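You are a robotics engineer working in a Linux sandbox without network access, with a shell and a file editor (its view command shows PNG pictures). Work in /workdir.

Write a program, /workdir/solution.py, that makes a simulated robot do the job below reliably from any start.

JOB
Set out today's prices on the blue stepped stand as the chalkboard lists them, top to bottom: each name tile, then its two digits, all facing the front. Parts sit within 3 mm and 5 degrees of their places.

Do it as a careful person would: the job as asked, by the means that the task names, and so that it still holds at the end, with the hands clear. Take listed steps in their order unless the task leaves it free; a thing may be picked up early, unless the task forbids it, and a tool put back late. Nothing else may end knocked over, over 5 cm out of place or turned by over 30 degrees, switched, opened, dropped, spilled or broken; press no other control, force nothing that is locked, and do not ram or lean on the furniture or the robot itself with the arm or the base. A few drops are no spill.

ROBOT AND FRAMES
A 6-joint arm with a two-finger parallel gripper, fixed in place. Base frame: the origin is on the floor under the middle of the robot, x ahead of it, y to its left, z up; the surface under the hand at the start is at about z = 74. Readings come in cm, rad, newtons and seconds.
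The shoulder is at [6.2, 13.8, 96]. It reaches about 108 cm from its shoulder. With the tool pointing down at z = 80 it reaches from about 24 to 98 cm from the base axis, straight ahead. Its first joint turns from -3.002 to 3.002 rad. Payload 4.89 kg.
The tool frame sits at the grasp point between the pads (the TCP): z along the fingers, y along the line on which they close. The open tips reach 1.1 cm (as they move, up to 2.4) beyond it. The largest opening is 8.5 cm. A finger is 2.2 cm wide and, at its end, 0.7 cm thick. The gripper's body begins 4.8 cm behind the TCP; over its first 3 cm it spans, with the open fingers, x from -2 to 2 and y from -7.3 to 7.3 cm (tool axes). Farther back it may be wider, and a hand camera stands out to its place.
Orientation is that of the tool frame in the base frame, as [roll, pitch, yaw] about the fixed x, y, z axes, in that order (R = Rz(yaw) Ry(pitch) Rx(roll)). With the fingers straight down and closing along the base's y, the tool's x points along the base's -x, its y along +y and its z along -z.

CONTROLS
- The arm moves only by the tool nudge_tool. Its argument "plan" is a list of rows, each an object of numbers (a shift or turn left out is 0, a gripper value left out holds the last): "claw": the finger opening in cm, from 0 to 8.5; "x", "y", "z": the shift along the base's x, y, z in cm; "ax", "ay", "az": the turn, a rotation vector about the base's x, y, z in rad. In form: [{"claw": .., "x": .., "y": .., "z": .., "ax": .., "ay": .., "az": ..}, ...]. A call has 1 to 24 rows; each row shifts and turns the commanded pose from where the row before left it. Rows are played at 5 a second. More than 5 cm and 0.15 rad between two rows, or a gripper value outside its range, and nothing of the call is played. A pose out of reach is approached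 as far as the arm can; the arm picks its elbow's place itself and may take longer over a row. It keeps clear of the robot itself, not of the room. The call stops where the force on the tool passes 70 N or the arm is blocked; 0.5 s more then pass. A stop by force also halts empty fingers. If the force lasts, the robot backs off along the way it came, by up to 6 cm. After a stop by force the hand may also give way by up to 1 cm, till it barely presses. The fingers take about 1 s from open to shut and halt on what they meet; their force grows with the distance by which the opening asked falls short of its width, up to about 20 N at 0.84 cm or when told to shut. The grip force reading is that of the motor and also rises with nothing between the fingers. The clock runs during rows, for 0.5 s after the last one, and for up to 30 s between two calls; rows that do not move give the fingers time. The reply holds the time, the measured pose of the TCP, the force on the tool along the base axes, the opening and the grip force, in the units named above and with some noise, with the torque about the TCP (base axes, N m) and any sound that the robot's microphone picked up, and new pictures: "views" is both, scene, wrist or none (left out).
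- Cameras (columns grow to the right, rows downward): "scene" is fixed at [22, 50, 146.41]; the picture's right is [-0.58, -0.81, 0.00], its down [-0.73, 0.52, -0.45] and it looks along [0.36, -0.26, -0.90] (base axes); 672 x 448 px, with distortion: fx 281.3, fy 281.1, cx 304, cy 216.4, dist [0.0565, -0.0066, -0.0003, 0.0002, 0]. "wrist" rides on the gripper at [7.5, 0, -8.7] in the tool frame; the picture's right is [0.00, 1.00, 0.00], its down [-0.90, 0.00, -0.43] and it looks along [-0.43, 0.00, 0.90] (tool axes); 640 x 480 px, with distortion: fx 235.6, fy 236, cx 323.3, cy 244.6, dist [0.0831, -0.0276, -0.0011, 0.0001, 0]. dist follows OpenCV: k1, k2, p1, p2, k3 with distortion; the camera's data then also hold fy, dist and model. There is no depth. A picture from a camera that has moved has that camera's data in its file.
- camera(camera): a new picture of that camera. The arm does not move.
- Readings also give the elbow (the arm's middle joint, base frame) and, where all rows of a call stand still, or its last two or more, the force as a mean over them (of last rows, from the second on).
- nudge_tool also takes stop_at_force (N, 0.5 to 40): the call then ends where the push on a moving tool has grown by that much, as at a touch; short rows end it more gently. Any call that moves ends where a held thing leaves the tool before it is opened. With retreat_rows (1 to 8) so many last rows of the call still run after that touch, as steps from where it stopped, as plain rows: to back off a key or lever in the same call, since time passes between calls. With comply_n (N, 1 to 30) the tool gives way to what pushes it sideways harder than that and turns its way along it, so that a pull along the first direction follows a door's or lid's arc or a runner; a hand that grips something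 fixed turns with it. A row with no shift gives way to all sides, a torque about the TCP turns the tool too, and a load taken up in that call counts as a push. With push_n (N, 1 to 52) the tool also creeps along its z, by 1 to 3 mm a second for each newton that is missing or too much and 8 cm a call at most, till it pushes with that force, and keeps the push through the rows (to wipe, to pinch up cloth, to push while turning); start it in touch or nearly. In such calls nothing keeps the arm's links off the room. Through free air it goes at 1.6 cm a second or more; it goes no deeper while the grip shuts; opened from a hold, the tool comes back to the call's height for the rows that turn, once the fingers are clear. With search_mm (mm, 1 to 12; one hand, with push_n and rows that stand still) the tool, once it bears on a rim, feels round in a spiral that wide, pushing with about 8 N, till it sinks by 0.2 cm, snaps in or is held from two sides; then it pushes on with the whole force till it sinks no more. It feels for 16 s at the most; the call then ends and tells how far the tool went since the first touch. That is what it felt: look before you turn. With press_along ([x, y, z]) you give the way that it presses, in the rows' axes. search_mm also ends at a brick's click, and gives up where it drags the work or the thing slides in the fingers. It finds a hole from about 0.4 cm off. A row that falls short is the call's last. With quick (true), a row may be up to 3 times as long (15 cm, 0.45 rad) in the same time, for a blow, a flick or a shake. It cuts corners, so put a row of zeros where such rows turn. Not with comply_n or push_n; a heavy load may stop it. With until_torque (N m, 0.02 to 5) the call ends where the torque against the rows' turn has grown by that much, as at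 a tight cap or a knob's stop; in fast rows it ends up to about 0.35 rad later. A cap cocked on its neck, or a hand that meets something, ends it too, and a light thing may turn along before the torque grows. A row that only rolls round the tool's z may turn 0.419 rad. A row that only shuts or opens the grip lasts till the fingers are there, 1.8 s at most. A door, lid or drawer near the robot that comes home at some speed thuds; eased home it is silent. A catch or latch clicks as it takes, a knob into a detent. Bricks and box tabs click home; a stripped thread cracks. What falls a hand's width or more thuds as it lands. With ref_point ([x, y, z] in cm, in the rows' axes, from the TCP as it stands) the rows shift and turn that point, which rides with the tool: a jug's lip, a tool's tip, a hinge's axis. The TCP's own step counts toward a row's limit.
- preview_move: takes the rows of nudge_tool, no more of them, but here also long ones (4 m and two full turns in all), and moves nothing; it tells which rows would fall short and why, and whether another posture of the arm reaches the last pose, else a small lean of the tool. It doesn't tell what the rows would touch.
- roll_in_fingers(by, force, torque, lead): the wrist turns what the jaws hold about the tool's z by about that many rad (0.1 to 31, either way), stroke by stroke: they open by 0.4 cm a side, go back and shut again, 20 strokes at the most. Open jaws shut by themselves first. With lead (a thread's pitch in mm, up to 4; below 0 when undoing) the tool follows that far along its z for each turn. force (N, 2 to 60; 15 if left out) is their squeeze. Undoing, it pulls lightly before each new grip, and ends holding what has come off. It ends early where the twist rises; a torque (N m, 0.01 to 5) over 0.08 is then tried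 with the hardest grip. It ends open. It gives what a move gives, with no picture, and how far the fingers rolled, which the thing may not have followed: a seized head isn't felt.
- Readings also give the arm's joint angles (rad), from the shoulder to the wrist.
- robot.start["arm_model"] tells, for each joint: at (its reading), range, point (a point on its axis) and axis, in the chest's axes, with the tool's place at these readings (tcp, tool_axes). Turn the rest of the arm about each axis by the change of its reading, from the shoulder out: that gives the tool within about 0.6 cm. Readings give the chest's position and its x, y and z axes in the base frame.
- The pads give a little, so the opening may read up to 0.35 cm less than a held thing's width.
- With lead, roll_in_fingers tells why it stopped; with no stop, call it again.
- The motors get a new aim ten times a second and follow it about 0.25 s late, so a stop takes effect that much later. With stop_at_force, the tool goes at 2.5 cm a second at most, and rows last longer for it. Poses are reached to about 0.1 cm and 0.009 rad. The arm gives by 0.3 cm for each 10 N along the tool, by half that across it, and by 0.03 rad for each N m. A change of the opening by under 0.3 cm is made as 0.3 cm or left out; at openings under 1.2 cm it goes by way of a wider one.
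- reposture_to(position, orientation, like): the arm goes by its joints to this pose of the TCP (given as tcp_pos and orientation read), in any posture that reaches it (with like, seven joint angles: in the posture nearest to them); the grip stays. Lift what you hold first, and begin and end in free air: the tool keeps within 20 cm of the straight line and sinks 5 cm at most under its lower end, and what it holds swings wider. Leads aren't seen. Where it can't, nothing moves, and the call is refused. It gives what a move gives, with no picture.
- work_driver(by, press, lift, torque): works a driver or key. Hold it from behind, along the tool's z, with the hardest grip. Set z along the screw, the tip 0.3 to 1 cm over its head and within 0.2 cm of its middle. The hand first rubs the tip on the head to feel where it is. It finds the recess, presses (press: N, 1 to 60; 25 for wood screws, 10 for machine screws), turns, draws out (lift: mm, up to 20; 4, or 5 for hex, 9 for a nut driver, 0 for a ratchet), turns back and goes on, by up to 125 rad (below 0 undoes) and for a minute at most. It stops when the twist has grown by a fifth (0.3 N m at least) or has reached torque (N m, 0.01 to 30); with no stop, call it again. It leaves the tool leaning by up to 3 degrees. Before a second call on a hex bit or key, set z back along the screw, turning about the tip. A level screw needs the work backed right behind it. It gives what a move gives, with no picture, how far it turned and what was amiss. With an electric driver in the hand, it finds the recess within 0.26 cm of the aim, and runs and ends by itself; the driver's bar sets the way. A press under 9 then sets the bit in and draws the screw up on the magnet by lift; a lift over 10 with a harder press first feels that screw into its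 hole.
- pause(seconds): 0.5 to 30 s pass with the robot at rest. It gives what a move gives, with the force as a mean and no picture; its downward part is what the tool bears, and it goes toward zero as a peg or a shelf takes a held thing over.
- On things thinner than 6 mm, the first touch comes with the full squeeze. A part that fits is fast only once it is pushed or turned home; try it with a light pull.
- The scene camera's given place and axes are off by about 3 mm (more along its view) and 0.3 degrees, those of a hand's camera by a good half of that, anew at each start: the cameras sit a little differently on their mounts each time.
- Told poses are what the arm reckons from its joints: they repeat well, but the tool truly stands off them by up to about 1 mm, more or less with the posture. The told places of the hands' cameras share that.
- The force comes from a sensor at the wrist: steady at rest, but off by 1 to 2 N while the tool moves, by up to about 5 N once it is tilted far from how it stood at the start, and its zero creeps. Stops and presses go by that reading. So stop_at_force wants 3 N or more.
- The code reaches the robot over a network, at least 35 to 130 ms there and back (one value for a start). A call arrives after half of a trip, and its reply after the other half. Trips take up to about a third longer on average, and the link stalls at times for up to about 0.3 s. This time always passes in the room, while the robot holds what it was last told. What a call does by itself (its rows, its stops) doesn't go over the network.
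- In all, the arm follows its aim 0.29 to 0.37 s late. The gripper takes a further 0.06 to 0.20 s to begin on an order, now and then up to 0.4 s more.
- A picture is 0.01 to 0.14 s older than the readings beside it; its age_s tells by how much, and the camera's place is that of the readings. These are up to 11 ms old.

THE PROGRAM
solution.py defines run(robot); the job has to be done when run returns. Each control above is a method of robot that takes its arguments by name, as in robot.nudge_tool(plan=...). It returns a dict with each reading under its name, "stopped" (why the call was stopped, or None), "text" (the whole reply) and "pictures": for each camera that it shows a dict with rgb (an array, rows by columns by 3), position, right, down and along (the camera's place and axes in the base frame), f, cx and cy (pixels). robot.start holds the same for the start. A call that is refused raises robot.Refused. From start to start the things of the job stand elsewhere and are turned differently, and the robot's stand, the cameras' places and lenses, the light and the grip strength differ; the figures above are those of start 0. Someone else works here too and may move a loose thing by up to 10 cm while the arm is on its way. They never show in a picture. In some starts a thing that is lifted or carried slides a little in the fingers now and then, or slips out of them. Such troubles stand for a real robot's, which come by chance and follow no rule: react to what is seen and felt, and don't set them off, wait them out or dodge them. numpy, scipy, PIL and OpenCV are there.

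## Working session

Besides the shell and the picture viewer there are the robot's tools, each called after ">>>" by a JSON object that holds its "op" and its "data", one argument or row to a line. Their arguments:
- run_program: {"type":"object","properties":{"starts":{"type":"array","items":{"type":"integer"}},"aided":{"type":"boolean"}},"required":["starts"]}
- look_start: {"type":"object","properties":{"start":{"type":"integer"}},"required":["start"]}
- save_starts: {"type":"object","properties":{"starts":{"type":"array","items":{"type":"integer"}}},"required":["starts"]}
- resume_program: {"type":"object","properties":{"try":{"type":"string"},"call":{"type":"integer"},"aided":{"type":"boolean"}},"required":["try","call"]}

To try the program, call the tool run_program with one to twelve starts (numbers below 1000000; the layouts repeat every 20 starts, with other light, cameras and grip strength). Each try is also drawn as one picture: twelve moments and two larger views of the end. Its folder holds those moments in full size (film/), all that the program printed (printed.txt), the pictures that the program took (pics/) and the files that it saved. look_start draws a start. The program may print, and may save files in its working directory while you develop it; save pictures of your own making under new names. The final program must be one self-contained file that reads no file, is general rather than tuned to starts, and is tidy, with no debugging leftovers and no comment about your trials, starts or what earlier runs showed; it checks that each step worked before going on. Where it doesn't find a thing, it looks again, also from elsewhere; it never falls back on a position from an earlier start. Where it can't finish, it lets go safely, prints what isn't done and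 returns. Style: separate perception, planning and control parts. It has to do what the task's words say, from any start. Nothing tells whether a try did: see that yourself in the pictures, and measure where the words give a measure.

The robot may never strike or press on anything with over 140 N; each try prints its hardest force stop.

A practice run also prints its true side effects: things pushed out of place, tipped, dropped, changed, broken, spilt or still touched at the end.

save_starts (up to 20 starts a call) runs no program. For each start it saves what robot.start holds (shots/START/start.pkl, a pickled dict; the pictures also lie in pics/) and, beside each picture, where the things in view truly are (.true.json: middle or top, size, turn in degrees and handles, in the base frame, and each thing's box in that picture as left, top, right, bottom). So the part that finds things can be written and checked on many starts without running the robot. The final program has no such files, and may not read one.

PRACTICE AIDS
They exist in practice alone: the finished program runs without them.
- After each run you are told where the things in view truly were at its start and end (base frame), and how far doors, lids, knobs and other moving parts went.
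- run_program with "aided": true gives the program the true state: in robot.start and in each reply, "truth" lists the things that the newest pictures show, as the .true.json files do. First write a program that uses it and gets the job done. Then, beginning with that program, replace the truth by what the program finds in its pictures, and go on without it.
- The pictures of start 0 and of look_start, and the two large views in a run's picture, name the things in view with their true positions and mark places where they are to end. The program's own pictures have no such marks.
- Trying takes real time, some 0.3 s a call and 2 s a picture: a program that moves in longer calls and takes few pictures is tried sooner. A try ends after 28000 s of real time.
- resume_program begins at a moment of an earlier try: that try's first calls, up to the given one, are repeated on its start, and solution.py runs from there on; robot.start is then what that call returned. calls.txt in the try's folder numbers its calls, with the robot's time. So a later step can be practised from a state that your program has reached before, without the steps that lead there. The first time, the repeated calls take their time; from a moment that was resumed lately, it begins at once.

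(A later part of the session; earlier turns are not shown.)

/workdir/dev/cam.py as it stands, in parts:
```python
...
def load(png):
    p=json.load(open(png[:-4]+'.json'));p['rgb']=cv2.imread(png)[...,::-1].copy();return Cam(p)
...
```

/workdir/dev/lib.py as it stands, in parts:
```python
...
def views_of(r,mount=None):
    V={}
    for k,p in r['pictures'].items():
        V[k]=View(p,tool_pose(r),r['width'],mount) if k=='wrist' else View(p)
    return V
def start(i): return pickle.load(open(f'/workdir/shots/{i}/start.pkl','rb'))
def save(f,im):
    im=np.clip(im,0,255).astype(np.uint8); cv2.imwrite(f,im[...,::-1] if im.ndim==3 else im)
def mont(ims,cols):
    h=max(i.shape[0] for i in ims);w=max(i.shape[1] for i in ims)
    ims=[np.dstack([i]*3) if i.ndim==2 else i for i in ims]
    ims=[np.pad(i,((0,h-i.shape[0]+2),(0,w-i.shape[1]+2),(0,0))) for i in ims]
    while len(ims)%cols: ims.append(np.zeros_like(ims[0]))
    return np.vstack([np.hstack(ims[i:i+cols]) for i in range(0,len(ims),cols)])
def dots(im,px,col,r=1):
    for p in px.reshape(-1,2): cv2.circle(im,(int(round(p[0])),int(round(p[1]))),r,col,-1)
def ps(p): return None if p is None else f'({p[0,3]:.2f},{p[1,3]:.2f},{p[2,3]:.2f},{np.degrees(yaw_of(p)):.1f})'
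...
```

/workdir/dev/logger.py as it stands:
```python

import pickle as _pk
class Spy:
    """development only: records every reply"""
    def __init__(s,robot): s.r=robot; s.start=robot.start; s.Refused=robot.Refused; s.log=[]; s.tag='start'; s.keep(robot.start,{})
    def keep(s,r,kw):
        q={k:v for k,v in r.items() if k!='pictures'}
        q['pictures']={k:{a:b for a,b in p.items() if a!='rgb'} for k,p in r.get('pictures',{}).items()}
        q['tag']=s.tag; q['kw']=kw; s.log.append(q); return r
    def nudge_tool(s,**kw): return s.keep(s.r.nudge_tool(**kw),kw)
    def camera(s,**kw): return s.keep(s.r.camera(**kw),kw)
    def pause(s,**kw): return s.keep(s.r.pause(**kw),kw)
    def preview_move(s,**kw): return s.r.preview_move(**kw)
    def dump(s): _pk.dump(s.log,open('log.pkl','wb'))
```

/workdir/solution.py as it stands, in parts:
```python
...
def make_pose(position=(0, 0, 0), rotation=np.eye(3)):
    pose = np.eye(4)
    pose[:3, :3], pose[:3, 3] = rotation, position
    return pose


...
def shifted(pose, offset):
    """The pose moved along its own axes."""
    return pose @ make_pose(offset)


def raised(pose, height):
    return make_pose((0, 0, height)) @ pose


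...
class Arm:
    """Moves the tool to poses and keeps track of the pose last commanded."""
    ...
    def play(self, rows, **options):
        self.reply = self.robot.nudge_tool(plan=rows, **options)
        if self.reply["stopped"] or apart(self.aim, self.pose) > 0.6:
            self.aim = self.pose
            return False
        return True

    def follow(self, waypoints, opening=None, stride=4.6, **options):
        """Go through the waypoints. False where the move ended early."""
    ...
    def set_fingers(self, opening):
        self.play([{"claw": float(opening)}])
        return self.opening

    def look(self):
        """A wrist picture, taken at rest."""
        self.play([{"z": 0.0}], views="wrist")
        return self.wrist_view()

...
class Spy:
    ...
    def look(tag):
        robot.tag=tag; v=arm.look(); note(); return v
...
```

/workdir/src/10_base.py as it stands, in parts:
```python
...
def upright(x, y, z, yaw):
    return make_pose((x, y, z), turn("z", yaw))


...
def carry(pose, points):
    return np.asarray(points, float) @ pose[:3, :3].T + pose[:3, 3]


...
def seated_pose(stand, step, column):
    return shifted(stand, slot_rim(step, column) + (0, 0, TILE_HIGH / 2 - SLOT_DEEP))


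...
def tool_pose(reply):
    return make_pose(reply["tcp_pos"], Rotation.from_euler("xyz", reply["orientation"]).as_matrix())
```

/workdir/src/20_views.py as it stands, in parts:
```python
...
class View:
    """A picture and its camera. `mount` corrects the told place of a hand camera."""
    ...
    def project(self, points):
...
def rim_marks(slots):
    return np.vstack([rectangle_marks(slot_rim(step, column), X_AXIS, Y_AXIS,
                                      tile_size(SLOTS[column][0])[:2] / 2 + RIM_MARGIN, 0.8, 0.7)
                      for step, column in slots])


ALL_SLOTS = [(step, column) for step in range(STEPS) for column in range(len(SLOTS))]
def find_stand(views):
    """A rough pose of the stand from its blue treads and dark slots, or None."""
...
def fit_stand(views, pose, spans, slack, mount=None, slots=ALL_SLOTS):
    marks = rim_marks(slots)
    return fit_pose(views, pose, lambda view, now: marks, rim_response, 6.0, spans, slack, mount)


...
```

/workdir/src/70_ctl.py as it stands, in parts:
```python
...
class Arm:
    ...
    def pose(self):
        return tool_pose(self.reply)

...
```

>>> {"op": "run_program", "data": {
  "starts": [0,11],
  "aided": true
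}}

```text
start 0: the program ran to its end; ended at 378 s after 189 calls; force stops 0; side effects: none; picture: runs/006_start0/film.png
truly, at the start (base frame, cm): lime name tile middle [35.7, 71.3, 77.4], turned -54.0 degrees; orange name tile middle [43.3, 60.7, 77.4], turned -54.0 degrees; tomato name tile middle [41.4, 75.3, 77.4], turned -54.0 degrees; onion name tile middle [49.0, 64.8, 77.4], turned -54.0 degrees; cassava name tile middle [54.7, 68.8, 77.4], turned -54.0 degrees; number five tile middle [54.7, 9.0, 77.4], turned -14.0 degrees; number three tile middle [61.1, 7.4, 77.4], turned -14.0 degrees; number zero tile middle [67.4, 5.7, 77.4], turned -14.0 degrees; number eight tile middle [73.8, 4.1, 77.4], turned -14.0 degrees; number two tile middle [56.4, 15.8, 77.4], turned -14.0 degrees; number five tile middle [62.8, 14.2, 77.4], turned -14.0 degrees; number seven tile middle [69.2, 12.5, 77.4], turned -14.0 degrees; number eight tile middle [75.6, 10.9, 77.4], turned -14.0 degrees; number four tile middle [64.5, 20.9, 77.4], turned -14.0 degrees; number five tile middle [70.9, 19.3, 77.4], turned -14.0 degrees; number one tile middle [58.2, 22.6, 77.4], turned -14.0 degrees
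truly, at the end (base frame, cm): lime name tile middle [51.7, 45.7, 83.5], turned -45.0 degrees; orange name tile middle [45.1, 39.7, 78.4], turned -45.0 degrees; tomato name tile middle [57.5, 52.2, 87.2], turned -45.0 degrees; onion name tile middle [48.6, 42.5, 81.3], turned -45.0 degrees; cassava name tile middle [54.5, 49.1, 85.0], turned -45.0 degrees; number five tile middle [66.7, 43.2, 87.2], turned -45.0 degrees; number three tile middle [50.9, 33.9, 78.4], turned -45.0 degrees; number zero tile middle [60.4, 36.8, 82.8], turned -45.0 degrees; number eight tile middle [63.4, 46.4, 87.2], turned -45.0 degrees; number two tile middle [63.5, 40.0, 85.0], turned -45.0 degrees; number five tile middle [54.1, 37.0, 80.6], turned -45.0 degrees; number seven tile middle [57.1, 40.1, 82.8], turned -45.0 degrees; number eight tile middle [57.3, 33.7, 80.6], turned -45.0 degrees; number four tile middle [60.3, 43.3, 85.0], turned -45.0 degrees; number five tile middle [54.2, 30.7, 78.4], turned -45.0 degrees; number one tile middle [58.2, 22.6, 77.4], turned -14.0 degrees
board 1.147355318069458 213 [89.92175577 36.5179057  89.87942403] -50.85676947027532
stand [45.16309947 39.70105584 77.33954744] -45.04820023944339 [-0.13130693  0.35017732 -0.18477009  0.00158815 -0.00053781 -0.00116032] 787
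   SHORT 0 tomato 1.24 [-1.8, 0.9, -1.1] stopped in row 10: the force on the tool changed by as much as was asked; the commanded pose now lies on the row's line, as far along as the tool got
   SHORT 6 lime 1.11 [-0.2, -0.5, -1.2] stopped in row 9: the force on the tool changed by as much as was asked; the commanded pose now lies on the row's line, as far along as the tool got
   SHORT 9 onion 1.26 [-0.2, -0.1, -2.0] stopped in row 9: the force on the tool changed by as much as was asked; the commanded pose now lies on the row's line, as far along as the tool got
lime name tile [0.4 8.9 6.2] -45.0 9 | orange name tile [-0.  -0.   1.1] -45.0 0 | tomato name tile [-0.1 17.6  9.9] -45.0 0 | onion name tile [0.4 4.4 4. ] -45.0 9 | cassava name tile [-0.1 13.2  7.7] -45.0 0 | number five tile [12.7 17.7  9.9] -45.0 0 | number three tile [ 8.2 -0.   1.1] -45.0 0 | number zero tile [12.8  8.7  5.5] -45.0 0 | number eight tile [ 8.1 17.6  9.9] -45.0 0 | number two tile [12.7 13.2  7.7] -45.0 0 | number five tile [8.2 4.4 3.3] -45.0 0 | number seven tile [8.2 8.7 5.5] -45.0 0 | number eight tile [12.8  4.3  3.3] -45.0 0 | number four tile [ 8.1 13.3  7.7] -45.0 0 | number five tile [12.8  0.   1.1] -45.0 0 |

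start 11: the program ran to its end; ended at 353 s after 192 calls; force stops 0; side effects: none; picture: runs/006_start11/film.png
truly, at the start (base frame, cm): lime name tile middle [31.0, 52.6, 77.4], turned -57.0 degrees; orange name tile middle [38.0, 41.6, 77.4], turned -57.0 degrees; tomato name tile middle [36.9, 56.4, 77.4], turned -57.0 degrees; onion name tile middle [43.9, 45.4, 77.4], turned -57.0 degrees; cassava name tile middle [49.8, 49.2, 77.4], turned -57.0 degrees; number five tile middle [77.6, 21.1, 77.4], turned -72.0 degrees; number three tile middle [79.6, 14.8, 77.4], turned -72.0 degrees; number zero tile middle [81.7, 8.6, 77.4], turned -72.0 degrees; number eight tile middle [83.7, 2.3, 77.4], turned -72.0 degrees; number two tile middle [84.2, 23.3, 77.4], turned -72.0 degrees; number five tile middle [86.3, 17.0, 77.4], turned -72.0 degrees; number seven tile middle [88.3, 10.8, 77.4], turned -72.0 degrees; number eight tile middle [90.4, 4.5, 77.4], turned -72.0 degrees; number four tile middle [92.9, 19.2, 77.4], turned -72.0 degrees; number five tile middle [95.0, 12.9, 77.4], turned -72.0 degrees
truly, at the end (base frame, cm): lime name tile middle [62.0, 42.4, 82.8], turned -45.0 degrees; orange name tile middle [55.7, 36.3, 78.4], turned -45.0 degrees; tomato name tile middle [68.2, 48.7, 87.2], turned -45.0 degrees; onion name tile middle [58.8, 39.4, 80.6], turned -45.0 degrees; cassava name tile middle [65.1, 45.6, 85.0], turned -45.0 degrees; number five tile middle [77.1, 39.6, 87.2], turned -45.0 degrees; number three tile middle [61.9, 30.0, 78.4], turned -45.0 degrees; number zero tile middle [71.4, 33.0, 83.9], turned -45.0 degrees; number eight tile middle [73.9, 42.9, 87.2], turned -45.0 degrees; number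 two tile middle [74.1, 36.5, 85.0], turned -45.0 degrees; number five tile middle [64.6, 33.5, 80.6], turned -45.0 degrees; number seven tile middle [68.1, 36.2, 82.8], turned -45.0 degrees; number eight tile middle [89.8, 4.1, 77.5], turned -72.0 degrees; number four tile middle [70.9, 39.7, 85.0], turned -46.0 degrees; number five tile middle [75.7, 14.5, 75.8], turned -95.0 degrees; produce tile rack middle [40.4, 50.9, 74.8], turned -57.0 degrees
.1 [0.3, 0.5, 1.1] stopped in row 8: the force on the tool changed by as much as was asked; the commanded pose now lies on the row's line, as far along as the tool got
   SHORT 8 zero 3.94 [0.9, -0.3, 0.4] stopped in row 4: the force on the tool changed by as much as was asked; the commanded pose now lies on the row's line, as far along as the tool got
   SHORT 9 onion 0.85 [0.5, 0.3, 1.0] stopped in row 10: the force on the tool changed by as much as was asked; the commanded pose now lies on the row's line, as far along as the tool got
   SHORT 10 five 0.71 [1.1, 0.0, 1.1] stopped in row 10: the force on the tool changed by as much as was asked; the commanded pose now lies on the row's line, as far along as the tool got
STOP 11 lift 284.9 stopped in row 6: the held thing left the tool; the commanded pose is now the measured one [90.36, 4.46, 99.88] 0.0
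MOVED 11 over 288.8 number eight tile [90.4, 4.5, 77.4] -72.0 -> [89.8, 4.1, 77.5] -72.0 16
   SLIP 11 eight over [ -4.6  -13.22   0.4 ] {'name': 'number eight tile', 'centre': [73.9, 42.9, 87.2], 'size': [3.6, 1.4, 5.6], 'yaw': -45.0, 'tilt': 0, 'foot_top_z': [84.4, 90.0]} 0.0
   SHORT 12 orange 0.78 [0.3, 0.6, 1.4] stopped in row 10: the force on the tool changed by as much as was asked; the commanded pose now lies on the row's line, as far along as the tool got
STOP 13 carry 324.6 stopped in row 10: the held thing left the tool; the commanded pose is now the measured one [61.35, 30.45, 85.31] 0.0
   SLIP 13 three over [ 0.78 -0.16  6.9 ] {'name': 'number three tile', 'centre': [62.0, 30.0, 78.4], 'size': [3.6, 1.4, 5.6], 'yaw': -45.0, 'tilt': 65, 'foot_top_z': [75.6, 81.2]} 0.0
   SHORT 14 five 4.13 [1.0, 0.6, 0.3] stopped in row 4: the force on the tool changed by as much as was asked; the commanded pose now lies on the row's line, as far along as the tool got
MOVED end 352.8 number five tile [77.6, 21.1, 77.4] -72.0 -> [75.7, 14.5, 75.8] -95.0 90
lime name tile [0.1 8.8 6.2] -45.0 0 | orange name tile [-0.   0.   1.8] -45.0 0 | tomato name tile [ 0.  17.6 10.6] -45.0 0 | onion name tile [-0.   4.4  4. ] -45.0 0 | cassava name tile [ 0.  13.3  8.4] -45.0 0 | number five tile [12.8 17.5 10.6] -45.0 0 | number three tile [ 8.8 -0.   1.8] -45.0 64 | number zero tile [13.4  8.8  7.3] -45.0 26 | number eight tile [ 8.2 17.6 10.6] -45.0 0 | number two tile [12.8 13.2  8.4] -45.0 0 | number five tile [8.3 4.4 4. ] -45.0 0 | number seven tile [8.8 8.8 6.2] -45.0 64 | number four tile [ 8.3 13.2  8.4] -46.0 0 |
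```

```bash
cd /workdir; sed 's/stopped in row \([0-9]*\): the force.*got/F\1/' runs/006_start11/printed.txt | cut -c1-260 | head -50
```

```text
board 1.0965148210525513 202 [106.30541989  32.58318419  89.66035706] -43.96703628392078
stand [55.67847852 36.26141023 76.55019984] -45.08411534875826 [ 0.02098347 -0.22535761  0.26288817 -0.00164305  0.00078044  0.00280664] 812
   SHORT 0 tomato 0.75 [0.4, 0.7, 1.7] F10
   SHORT 1 eight 0.66 [0.9, 1.1, 2.0] F10
   SHORT 2 five 0.77 [0.9, 0.9, 1.4] F10
   SHORT 3 cassava 0.69 [0.5, 0.5, 0.9] F10
   SHORT 4 four 0.74 [0.1, 0.2, 1.6] F10
   SHORT 5 two 0.71 [1.1, 0.5, 1.3] F10
   SHORT 6 lime 0.74 [0.5, 0.5, 1.0] F10
   SHORT 7 seven 2.1 [0.3, 0.5, 1.1] F8
   SHORT 8 zero 3.94 [0.9, -0.3, 0.4] F4
   SHORT 9 onion 0.85 [0.5, 0.3, 1.0] F10
   SHORT 10 five 0.71 [1.1, 0.0, 1.1] F10
STOP 11 lift 284.9 stopped in row 6: the held thing left the tool; the commanded pose is now the measured one [90.36, 4.46, 99.88] 0.0
MOVED 11 over 288.8 number eight tile [90.4, 4.5, 77.4] -72.0 -> [89.8, 4.1, 77.5] -72.0 16
   SLIP 11 eight over [ -4.6  -13.22   0.4 ] {'name': 'number eight tile', 'centre': [73.9, 42.9, 87.2], 'size': [3.6, 1.4, 5.6], 'yaw': -45.0, 'tilt': 0, 'foot_top_z': [84.4, 90.0]} 0.0
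   SHORT 12 orange 0.78 [0.3, 0.6, 1.4] F10
STOP 13 carry 324.6 stopped in row 10: the held thing left the tool; the commanded pose is now the measured one [61.35, 30.45, 85.31] 0.0
   SLIP 13 three over [ 0.78 -0.16  6.9 ] {'name': 'number three tile', 'centre': [62.0, 30.0, 78.4], 'size': [3.6, 1.4, 5.6], 'yaw': -45.0, 'tilt': 65, 'foot_top_z': [75.6, 81.2]} 0.0
   SHORT 14 five 4.13 [1.0, 0.6, 0.3] F4
MOVED end 352.8 number five tile [77.6, 21.1, 77.4] -72.0 -> [75.7, 14.5, 75.8] -95.0 90
lime name tile [0.1 8.8 6.2] -45.0 0 | orange name tile [-0.   0.   1.8] -45.0 0 | tomato name tile [ 0.  17.6 10.6] -45.0 0 | onion name tile [-0.   4.4  4. ] -45.0 0 | cassava name tile [ 0.  13.3  8.4] -45.0 0 | number five tile [12.8 17.5 10.6] -45.0 0 | n
```

View /workdir/runs/006_start11/film.png

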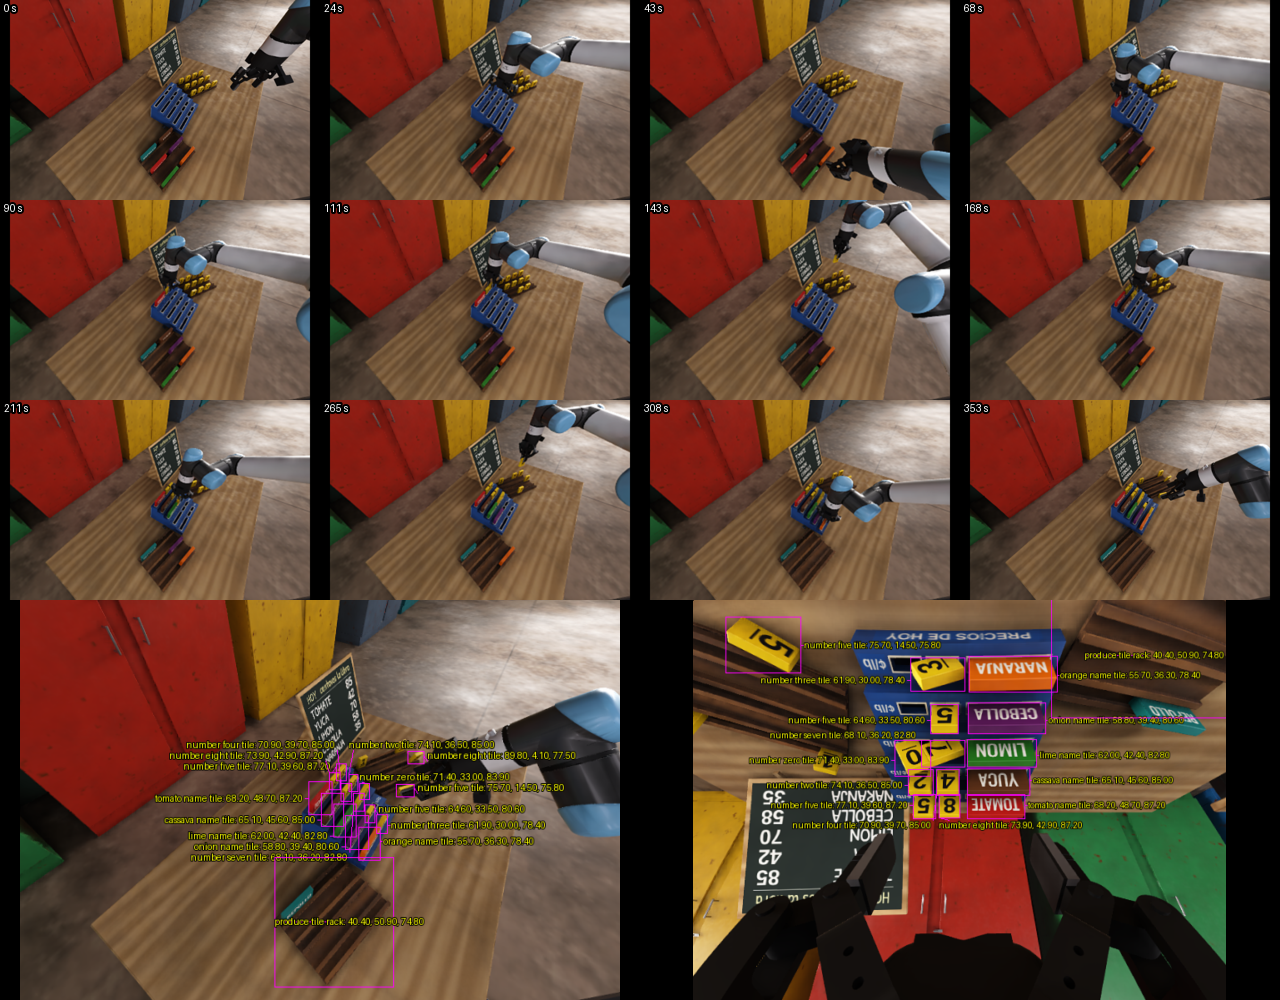

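```bash
cd /workdir; cat >> dev/lib.py <<'EOF'
def load_log(run):
    run=run if run.startswith('/') else '/workdir/runs/'+run
    L=pickle.load(open(run+'/log.pkl','rb'))
    files={c:sorted(glob.glob(f'{run}/pics/*_{c}.png')) for c in ('wrist','scene')}
    k={'wrist':0,'scene':0}
    for r in L:
        for c,p in r['pictures'].items():
            while True:
                f=files[c][k[c]];k[c]+=1
                if np.allclose(json.load(open(f[:-4]+'.json'))['position'],p['position'],atol=.02): break
            p['file']=f
    return L
def pics(L,pat=''):
    import re
    return [r for r in L if 'wrist' in r['pictures'] and re.search(pat,r['tag'])]
def wv(r,mount=None,cam='wrist'):
    p=dict(r['pictures'][cam]);p['rgb']=cv2.imread(p['file'])[...,::-1]
    return View(p,tool_pose(r),r['width'],mount) if cam=='wrist' else View(p)
def label(im,t):
    im=np.ascontiguousarray(np.clip(im,0,255).astype(np.uint8));cv2.putText(im,t,(4,16),0,.55,(255,255,0),2);return im
EOF
cat > dev/t2.py <<'EOF'
from lib import *
ims=[]
for run in ('006_start0','006_start11'):
    L=load_log(run);S=[wv(r) for r in pics(L,'^stand')]
    st=find_stand(list(views_of(start(int(run[9:]))).values()))
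    f=fit_stand(S,st,(9,6,4),(1,1,.5,0,0,.05));print(ps(f.pose),f.count)
    f=fit_stand(S,f.pose,(4,2.5,2),(1,1,.5,0,0,.05),np.zeros(6));print(ps(f.pose),f.count,f.mount,[m.mean() for m in f.matched])
    M=rim_marks(ALL_SLOTS)
    for v,m in zip(S,f.matched):
        im=v.image.copy();px=v.project(carry(f.pose,M[:,0]));dots(im,px[m],(0,255,0));dots(im,px[~m],(255,0,0));ims.append(im)
    for v in S:
        g=fit_stand([v],f.pose,(3,2),(1,1,1,.05,.05,.05));print('  single',ps(g.pose),Rotation.from_matrix(g.pose[:3,:3]).as_euler('xyz',degrees=True),g.count)
    for r in pics(L,'over')[::3]:
        v=wv(r,f.mount);g=fit_stand([v],f.pose,(8,4,2),(1,1,1,.05,.05,.05));print('  ',r['tag'],ps(g.pose),Rotation.from_matrix(g.pose[:3,:3]).as_euler('xyz',degrees=True),g.count)
    print(L[0]['pictures']['wrist'])
save('dev/m.png',mont(ims,3))
EOF
python3 dev/t2.py
```

```text
(44.98,39.72,76.97,-45.1) 513
(45.16,39.70,77.34,-45.0) 787 [-0.131  0.35  -0.185  0.002 -0.001 -0.001] [np.float64(0.8931034482758621), np.float64(0.8896551724137931), np.float64(0.9310344827586207)]
  single (45.18,39.71,77.30,-45.0) [  0.172   0.124 -44.968] 267
  single (45.16,39.70,77.34,-45.1) [ -0.048  -0.002 -45.056] 257
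  single (45.18,39.70,77.34,-45.1) [  0.103  -0.158 -45.073] 275
   0 hover (45.16,39.70,77.34,-45.0) [  0.      0.    -45.048] 0
   1 over (45.20,39.66,77.31,-45.1) [ -0.187   0.231 -45.134] 236
   3 hover (45.14,39.72,77.34,-45.0) [  0.     -0.044 -45.042] 3
   4 over (45.08,39.74,77.24,-45.0) [ -0.187  -0.101 -44.996] 170
   6 hover (45.16,39.70,77.34,-45.0) [  0.      0.    -45.048] 0
   7 over (45.09,39.75,77.29,-45.0) [  0.104   0.04  -45.022] 129
   9 hover (45.16,39.70,77.28,-44.9) [  0.012   0.215 -44.857] 11
   10 over (45.10,39.75,77.30,-45.1) [  0.219   0.236 -45.088] 107
   12 hover (45.13,39.73,77.31,-45.0) [ -0.317   0.163 -45.024] 15
   13 over (45.20,39.61,77.35,-45.0) [ -0.252  -0.098 -45.04 ] 82
{'position': array([ 40.27,  12.86, 119.97]), 'right': array([ 0.001,  1.   , -0.   ]), 'down': array([ 0.903, -0.001,  0.43 ]), 'along': array([ 0.43 , -0.001, -0.903]), 'f': 235.6, 'cx': 323.3, 'cy': 244.6, 'fy': 236.0, 'dist': array([ 0.083, -0.028, -0.001,  0.   ,  0.   ]), 'model': 'radial', 'age_s': 0.014, 'file': '/workdir/runs/006_start0/pics/000_wrist.png'}
(55.68,36.21,76.88,-44.9) 690
(55.68,36.26,76.55,-45.1) 812 [ 0.021 -0.225  0.263 -0.002  0.001  0.003] [np.float64(0.9413793103448276), np.float64(0.9206896551724137), np.float64(0.9379310344827586)]
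  single (55.68,36.25,76.56,-45.0) [ -0.114   0.12  -45.009] 274
  single (55.68,36.27,76.56,-45.1) [ -0.04    0.131 -45.115] 263
  single (55.67,36.27,76.58,-45.0) [  0.134   0.244 -45.042] 273
   0 hover (55.68,36.26,76.55,-45.1) [  0.      0.    -45.084] 0
   1 over (55.69,36.22,76.60,-45.0) [ -0.079   0.241 -45.015] 224
   3 hover (55.63,36.23,76.65,-45.1) [ -0.84   -0.011 -45.094] 57
   4 over (55.64,36.23,76.54,-45.1) [ -0.017   0.458 -45.091] 184
   6 hover (55.68,36.26,76.55,-45.1) [  0.      0.    -45.084] 0
   7 over (55.70,36.22,76.58,-45.2) [  0.108   0.554 -45.163] 147
   9 hover (55.80,36.18,76.40,-44.6) [ -2.728   0.117 -44.602] 28
   10 over (55.65,36.17,76.51,-44.9) [  0.162   0.495 -44.863] 102
   12 hover (55.90,36.40,76.02,-43.2) [  6.099   1.225 -43.204] 21
   13 over (55.60,35.93,76.91,-43.9) [ -1.734   1.291 -43.877] 72
{'position': array([ 44.93,  19.55, 117.42]), 'right': array([-0.,  1.,  0.]), 'down': array([0.903, 0.   , 0.429]), 'along': array([ 0.429,  0.   , -0.903]), 'f': 235.6, 'cx': 323.3, 'cy': 244.6, 'fy': 236.0, 'dist': array([ 0.083, -0.028, -0.001,  0.   ,  0.   ]), 'model': 'radial', 'age_s': 0.026, 'file': '/workdir/runs/006_start11/pics/000_wrist.png'}
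```

View /workdir/dev/m.png

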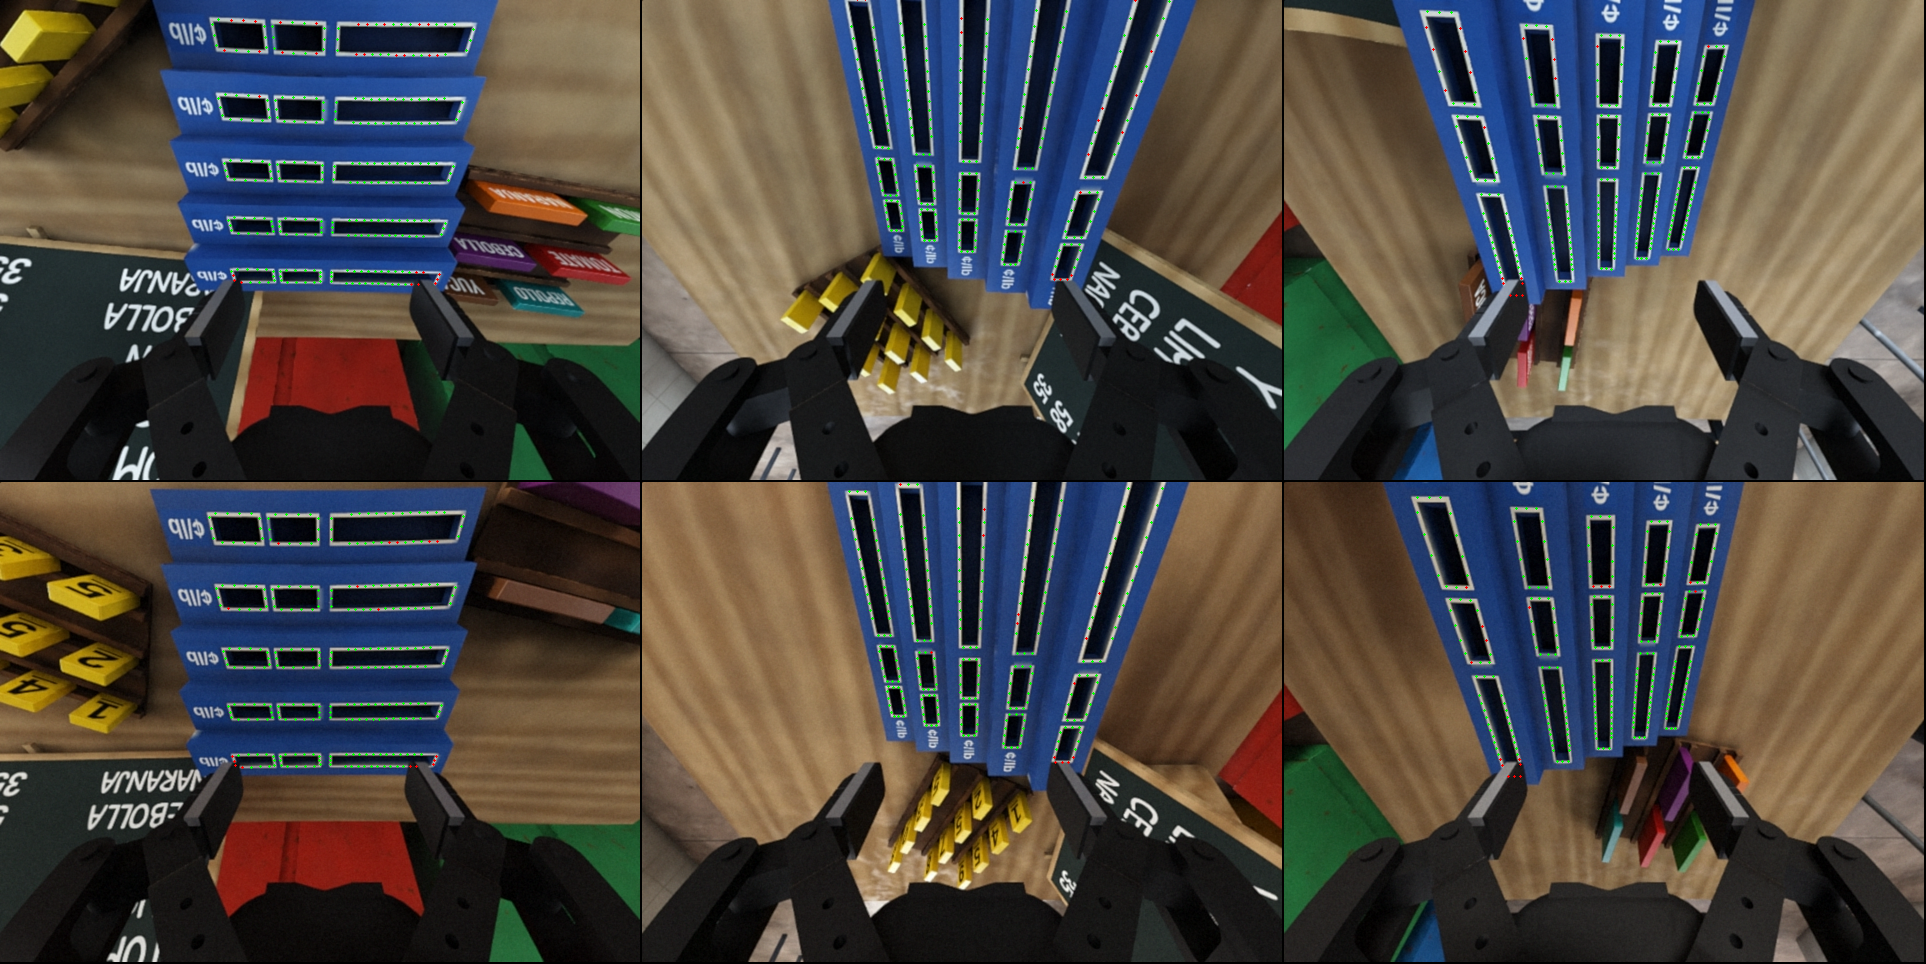

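```bash
cd /workdir; cat > dev/t3.py <<'EOF'
from lib import *
NAMES=['tomato','eight','five','cassava','four','two','lime','seven','zero','onion','five','eight','orange','three','five']
ims=[]
for run,st in (('006_start0',upright(45.16,39.70,77.28,-np.pi/4)),('006_start11',upright(55.68,36.26,77.28,-np.pi/4))):
    L=load_log(run)
    for r in L:
        w=r['tag'].split()
        if len(w)==2 and w[0].isdigit() and w[1] in('over','short','insert') and r['width']<1.6:
            n=int(w[0]);seat=seated_pose(st,4-n//3,n%3);T=[q for q in r['truth'] if NAMES[n] in q['name']]
            if not T: continue
            q=min(T,key=lambda q:np.linalg.norm(q['centre']-seat[:3,3]))
            if run=='006_start0' and n not in(0,3,6,9,12) or run=='006_start11' and n not in (6,7,8,10,13,14): continue
            print(r['tag'],'tile-seat',carry(np.linalg.inv(seat),q['centre']).round(2),q['yaw'],q['tilt'],'tcp-seat',carry(np.linalg.inv(seat),r['tcp_pos']).round(2),'inhand',carry(np.linalg.inv(tool_pose(r)),q['centre']).round(2),r['width'],r['grip_force'],r['wrist_force'],r['moment'])
            if 'wrist' in r['pictures'] and (n in(7,8,14) or run=='006_start0' and n==6): ims.append(label(wv(r).image[100:400,170:470],r['tag']))
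save('dev/m.png',cv2.resize(mont(ims,4),None,fx=1.5,fy=1.5))
EOF
python3 dev/t3.py
```

```text
0 over tile-seat [0.03 0.11 4.6 ] -45.0 0 tcp-seat [0.11 0.14 7.83] inhand [-0.07  0.02  3.23] 1.4 19.2 [0.2, -0.4, -0.1] [0.09, 0.04, 0.07]
0 insert tile-seat [-0.04  0.04  1.2 ] -45.0 1 tcp-seat [-0.01  0.12  4.5 ] inhand [-0.01  0.07  3.3 ] 1.4 19.3 [-1.8, 0.9, -1.1] [0.01, 0.08, -0.03]
0 short tile-seat [0.03 0.11 1.3 ] -45.0 1 tcp-seat [0.04 0.14 4.55] inhand [-0.    0.03  3.25] 1.4 20.4 [-0.4, 0.2, -0.7] [0.02, -0.01, 0.02]
3 over tile-seat [-0.04  0.05  4.6 ] -45.0 1 tcp-seat [0.04 0.04 7.77] inhand [-0.09 -0.01  3.17] 1.4 19.5 [-0.2, 0.1, -0.5] [0.03, -0.04, 0.01]
3 insert tile-seat [-0.04  0.05  0.  ] -45.0 0 tcp-seat [0.06 0.05 3.2 ] inhand [-0.11  0.01  3.2 ] 1.4 20.3 [-0.1, 0.1, 0.2] [0.09, 0.0, 0.0]
6 over tile-seat [ 0.1  -0.07  4.6 ] -45.0 0 tcp-seat [ 0.11 -0.04  7.69] inhand [-0.02  0.04  3.09] 1.4 19.9 [-0.1, -0.2, -0.7] [0.02, 0.0, 0.02]
6 insert tile-seat [ 0.17 -0.    1.3 ] -45.0 5 tcp-seat [0.09 0.05 4.37] inhand [0.07 0.05 3.07] 1.4 20.0 [-0.2, -0.5, -1.2] [0.11, -0.04, 0.01]
6 short tile-seat [ 0.17 -0.    1.3 ] -45.0 5 tcp-seat [0.11 0.03 4.42] inhand [0.06 0.04 3.12] 1.4 19.7 [-0.3, -0.7, -1.3] [0.13, -0.04, 0.01]
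9 over tile-seat [0.03 0.01 4.6 ] -45.0 0 tcp-seat [0.18 0.01 7.76] inhand [-0.16  0.01  3.16] 1.4 20.2 [-0.3, -0.4, -1.2] [0.09, -0.05, 0.01]
9 over tile-seat [0.17 0.01 4.5 ] -45.0 0 tcp-seat [0.28 0.01 7.72] inhand [-0.11  0.    3.22] 1.4 19.5 [-0.2, -0.4, -1.4] [0.09, -0.04, 0.0]
9 insert tile-seat [ 0.24 -0.06  1.4 ] -45.0 5 tcp-seat [ 0.25 -0.    4.52] inhand [-0.01  0.06  3.12] 1.4 19.7 [-0.2, -0.1, -2.0] [0.04, -0.02, 0.03]
9 short tile-seat [0.31 0.01 1.4 ] -45.0 5 tcp-seat [0.37 0.03 4.52] inhand [-0.06  0.03  3.12] 1.4 19.7 [-0.1, 0.3, -2.2] [-0.02, 0.0, 0.03]
12 over tile-seat [-0.04 -0.04  4.6 ] -45.0 0 tcp-seat [ 0.06 -0.01  7.75] inhand [-0.11  0.04  3.15] 1.4 20.1 [-0.3, -0.4, -1.3] [0.09, -0.03, -0.02]
12 insert tile-seat [-0.04 -0.04  0.  ] -45.0 0 tcp-seat [ 0.03 -0.03  3.16] inhand [-0.08  0.03  3.16] 1.4 19.7 [-0.3, -0.4, -0.4] [0.14, -0.05, 0.02]
6 over tile-seat [0.13 0.01 3.7 ] -45.0 0 tcp-seat [ 0.1  -0.02  6.93] inhand [ 0.03 -0.04  3.23] 1.41 40.6 [0.1, 0.8, -0.2] [-0.13, 0.02, 0.0]
6 insert tile-seat [0.13 0.01 0.  ] -45.0 0 tcp-seat [0.11 0.01 3.21] inhand [ 0.02 -0.01  3.21] 1.41 41.0 [0.5, 0.5, 1.0] [0.01, 0.09, -0.01]
6 short tile-seat [0.13 0.01 0.  ] -45.0 0 tcp-seat [0.12 0.   3.21] inhand [ 0.01 -0.02  3.21] 1.41 40.7 [0.0, 0.2, 0.3] [-0.06, 0.02, 0.0]
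7 over tile-seat [ 0.13 -0.13  3.8 ] -45.0 1 tcp-seat [-0.03 -0.14  6.97] inhand [ 0.16 -0.01  3.17] 1.41 40.9 [0.6, 0.8, 1.2] [-0.12, 0.09, -0.01]
7 over tile-seat [-0.15 -0.13  3.8 ] -45.0 1 tcp-seat [-0.26 -0.08  6.94] inhand [0.11 0.04 3.14] 1.41 40.5 [0.6, 0.8, 0.6] [-0.13, 0.08, 0.0]
7 insert tile-seat [-0.08 -0.06  1.4 ] -45.0 0 tcp-seat [-0.25 -0.07  4.57] inhand [ 0.16 -0.01  3.17] 1.41 40.6 [0.3, 0.5, 1.1] [-0.06, 0.04, -0.01]
7 short tile-seat [-0.08 -0.06  1.4 ] -45.0 0 tcp-seat [-0.25 -0.07  4.57] inhand [ 0.17 -0.02  3.17] 1.41 40.8 [0.3, 0.5, 1.0] [-0.06, 0.06, -0.01]
8 over tile-seat [0.34 0.01 3.9 ] -45.0 1 tcp-seat [0.23 0.   7.09] inhand [0.06 0.01 3.19] 1.41 40.7 [4.7, -3.7, 5.4] [-0.24, -0.12, 0.04]
8 insert tile-seat [0.62 0.01 3.2 ] -45.0 2 tcp-seat [ 0.51 -0.01  6.41] inhand [ 0.02 -0.01  3.21] 1.41 40.3 [0.9, -0.3, 0.4] [-0.04, 0.03, -0.03]
8 short tile-seat [0.62 0.01 3.3 ] -45.0 2 tcp-seat [ 0.51 -0.    6.52] inhand [ 0.03 -0.    3.22] 1.41 40.9 [0.7, 0.2, 0.3] [-0.04, 0.1, -0.02]
10 over tile-seat [-0.08 -0.04  3.8 ] -45.0 0 tcp-seat [-0.02 -0.04  6.96] inhand [-0.06 -0.01  3.16] 1.41 41.2 [0.0, -0.1, 0.3] [0.0, 0.01, 0.0]
10 insert tile-seat [ 0.06 -0.04  0.  ] -45.0 0 tcp-seat [ 0.02 -0.04  3.18] inhand [0.03 0.   3.18] 1.41 40.2 [1.1, 0.0, 1.1] [-0.04, -0.02, -0.02]
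10 short tile-seat [ 0.06 -0.04  0.  ] -45.0 0 tcp-seat [ 0.02 -0.04  3.18] inhand [0.03 0.   3.18] 1.41 41.1 [0.4, 0.1, 0.6] [-0.03, 0.01, 0.0]
13 over tile-seat [0.7  0.04 0.  ] -45.0 65 tcp-seat [-0.08 -0.1   6.9 ] inhand [ 0.78 -0.16  6.9 ] 0.0 33.3 [0.6, 0.2, 0.9] [-0.05, 0.11, 0.0]
13 over tile-seat [0.7  0.04 0.  ] -45.0 65 tcp-seat [-0.08 -0.1  21.61] inhand [ 0.78 -0.18 21.61] 0.0 32.5 [0.3, 0.0, 0.0] [-0.01, 0.05, -0.01]
14 over tile-seat [0.34 0.04 4.  ] -45.0 1 tcp-seat [0.32 0.04 7.14] inhand [-0.02 -0.    3.14] 1.41 40.8 [4.4, -4.2, 6.5] [-0.31, -0.19, 0.05]
14 insert tile-seat [0.55 0.11 3.4 ] -45.0 2 tcp-seat [0.52 0.06 6.6 ] inhand [-0.05 -0.05  3.2 ] 1.41 41.0 [1.0, 0.6, 0.3] [-0.14, 0.11, 0.0]
14 short tile-seat [0.55 0.11 3.5 ] -45.0 1 tcp-seat [0.51 0.07 6.67] inhand [-0.03 -0.03  3.17] 1.41 40.6 [0.3, 0.4, 0.0] [-0.07, 0.03, -0.01]
```

View /workdir/dev/m.png

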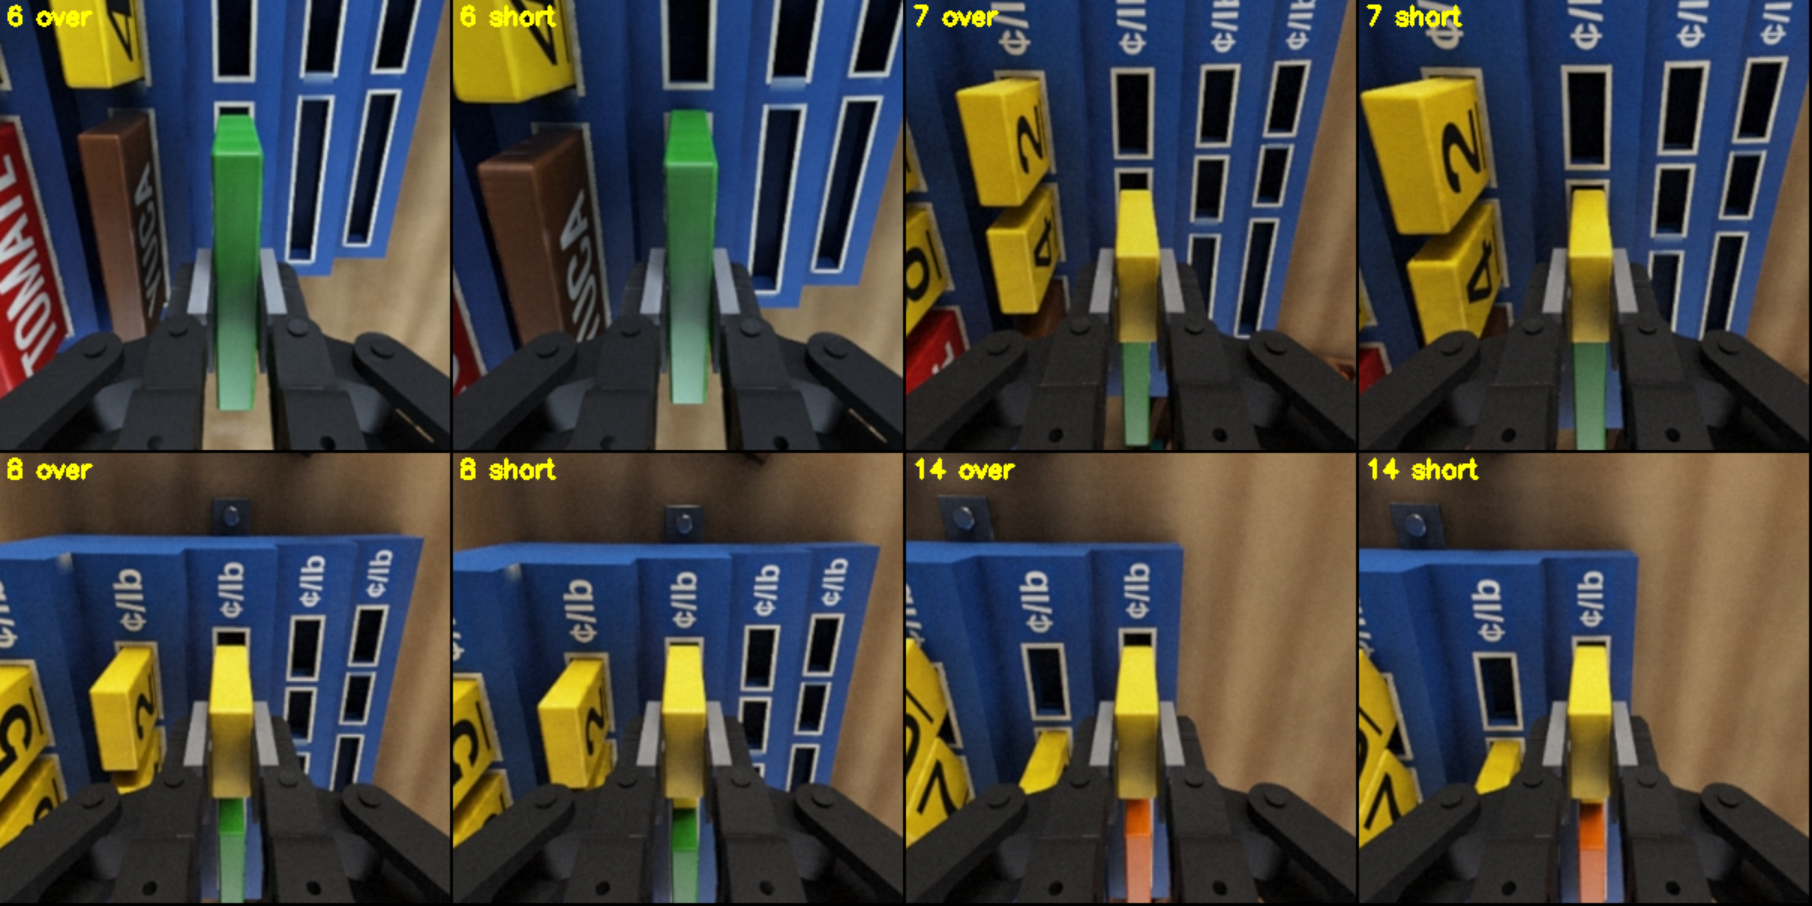

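```bash
cd /workdir; cat > dev/instest.py <<'EOF'

def run(robot):
    robot=Spy(robot)
    try: job(robot)
    finally: robot.dump()
def job(robot):
    arm=Arm(robot);K=arm.kinematics
    stand=upright(45.16,39.70,77.28,-np.pi/4)
    G=make_pose((0,0,3.2),np.diag([1,-1,-1.]))
    up=lambda p,z: raised(p,z-p[2,3])
    for name,tp,col in (('lime',upright(35.7,71.3,77.4,np.radians(-54)),0),('two',upright(56.4,15.8,77.4,np.radians(-14)),2)):
        g=tp@G
        arm.follow([up(arm.aim,100),up(g,100),raised(g,4)],opening=3.4);arm.follow([g],stride=1.);arm.set_fingers(0)
        seat=seated_pose(stand,2,col)@G
        arm.follow([up(g,100),up(seat,100),raised(seat,3)]);arm.look()
        def rep(tag):
            q=[t for t in arm.reply['truth'] if name in t['name']][0]
            print('  ',tag,'tcp',carry(np.linalg.inv(seat),arm.reply['tcp_pos']).round(2),'tile',carry(np.linalg.inv(seat),q['centre']).round(2),q['tilt'],'F',(arm.reply['wrist_force']@seat[:3,:3]).round(1),(arm.reply['stopped'] or '')[:70],arm.reply['clock'])
        for mode in ('plain','comply','search'):
            for off in ((0,0),(0,.12),(0,-.22),(.15,0),(-.15,0),(.25,.15)):
                s=shifted(seat,(*off,0))
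                arm.follow([raised(s,2.4)],stride=1.)
                if mode=='plain': arm.follow([raised(s,-.3)],stride=.3,stop_at_force=14)
                elif mode=='comply': arm.follow([raised(s,-.1)],stride=.15,stop_at_force=14,comply_n=1.5)
                else:
                    arm.follow([raised(s,1.8)]);arm.play([{'z':0.}]*4,push_n=6,search_mm=3)
                rep(f'{name} {mode} {off}')
                if mode=='search': print('     ',arm.reply['text'].split('\n')[-1][:200])
                arm.aim=arm.pose
                if arm.pose[2,3]-seat[2,3]>.3:
                    arm.follow([raised(arm.aim,1.2)]);arm.follow([raised(seat,2.4)]);arm.follow([raised(seat,-.3)],stride=.3,stop_at_force=10);rep('   redo')
                if arm.pose[2,3]-seat[2,3]<.3:
                    arm.set_fingers(2.2);arm.follow([seat]);arm.set_fingers(0)
                arm.follow([raised(arm.aim,2.4)],stride=1.)
        arm.follow([raised(seat,2.4)]);arm.follow([raised(seat,-.3)],stride=.3,stop_at_force=10);arm.set_fingers(2.2)
EOF
cat src/*.py dev/logger.py dev/instest.py > solution.py; python3 -c "import solution"
```

```text
(no output)
```

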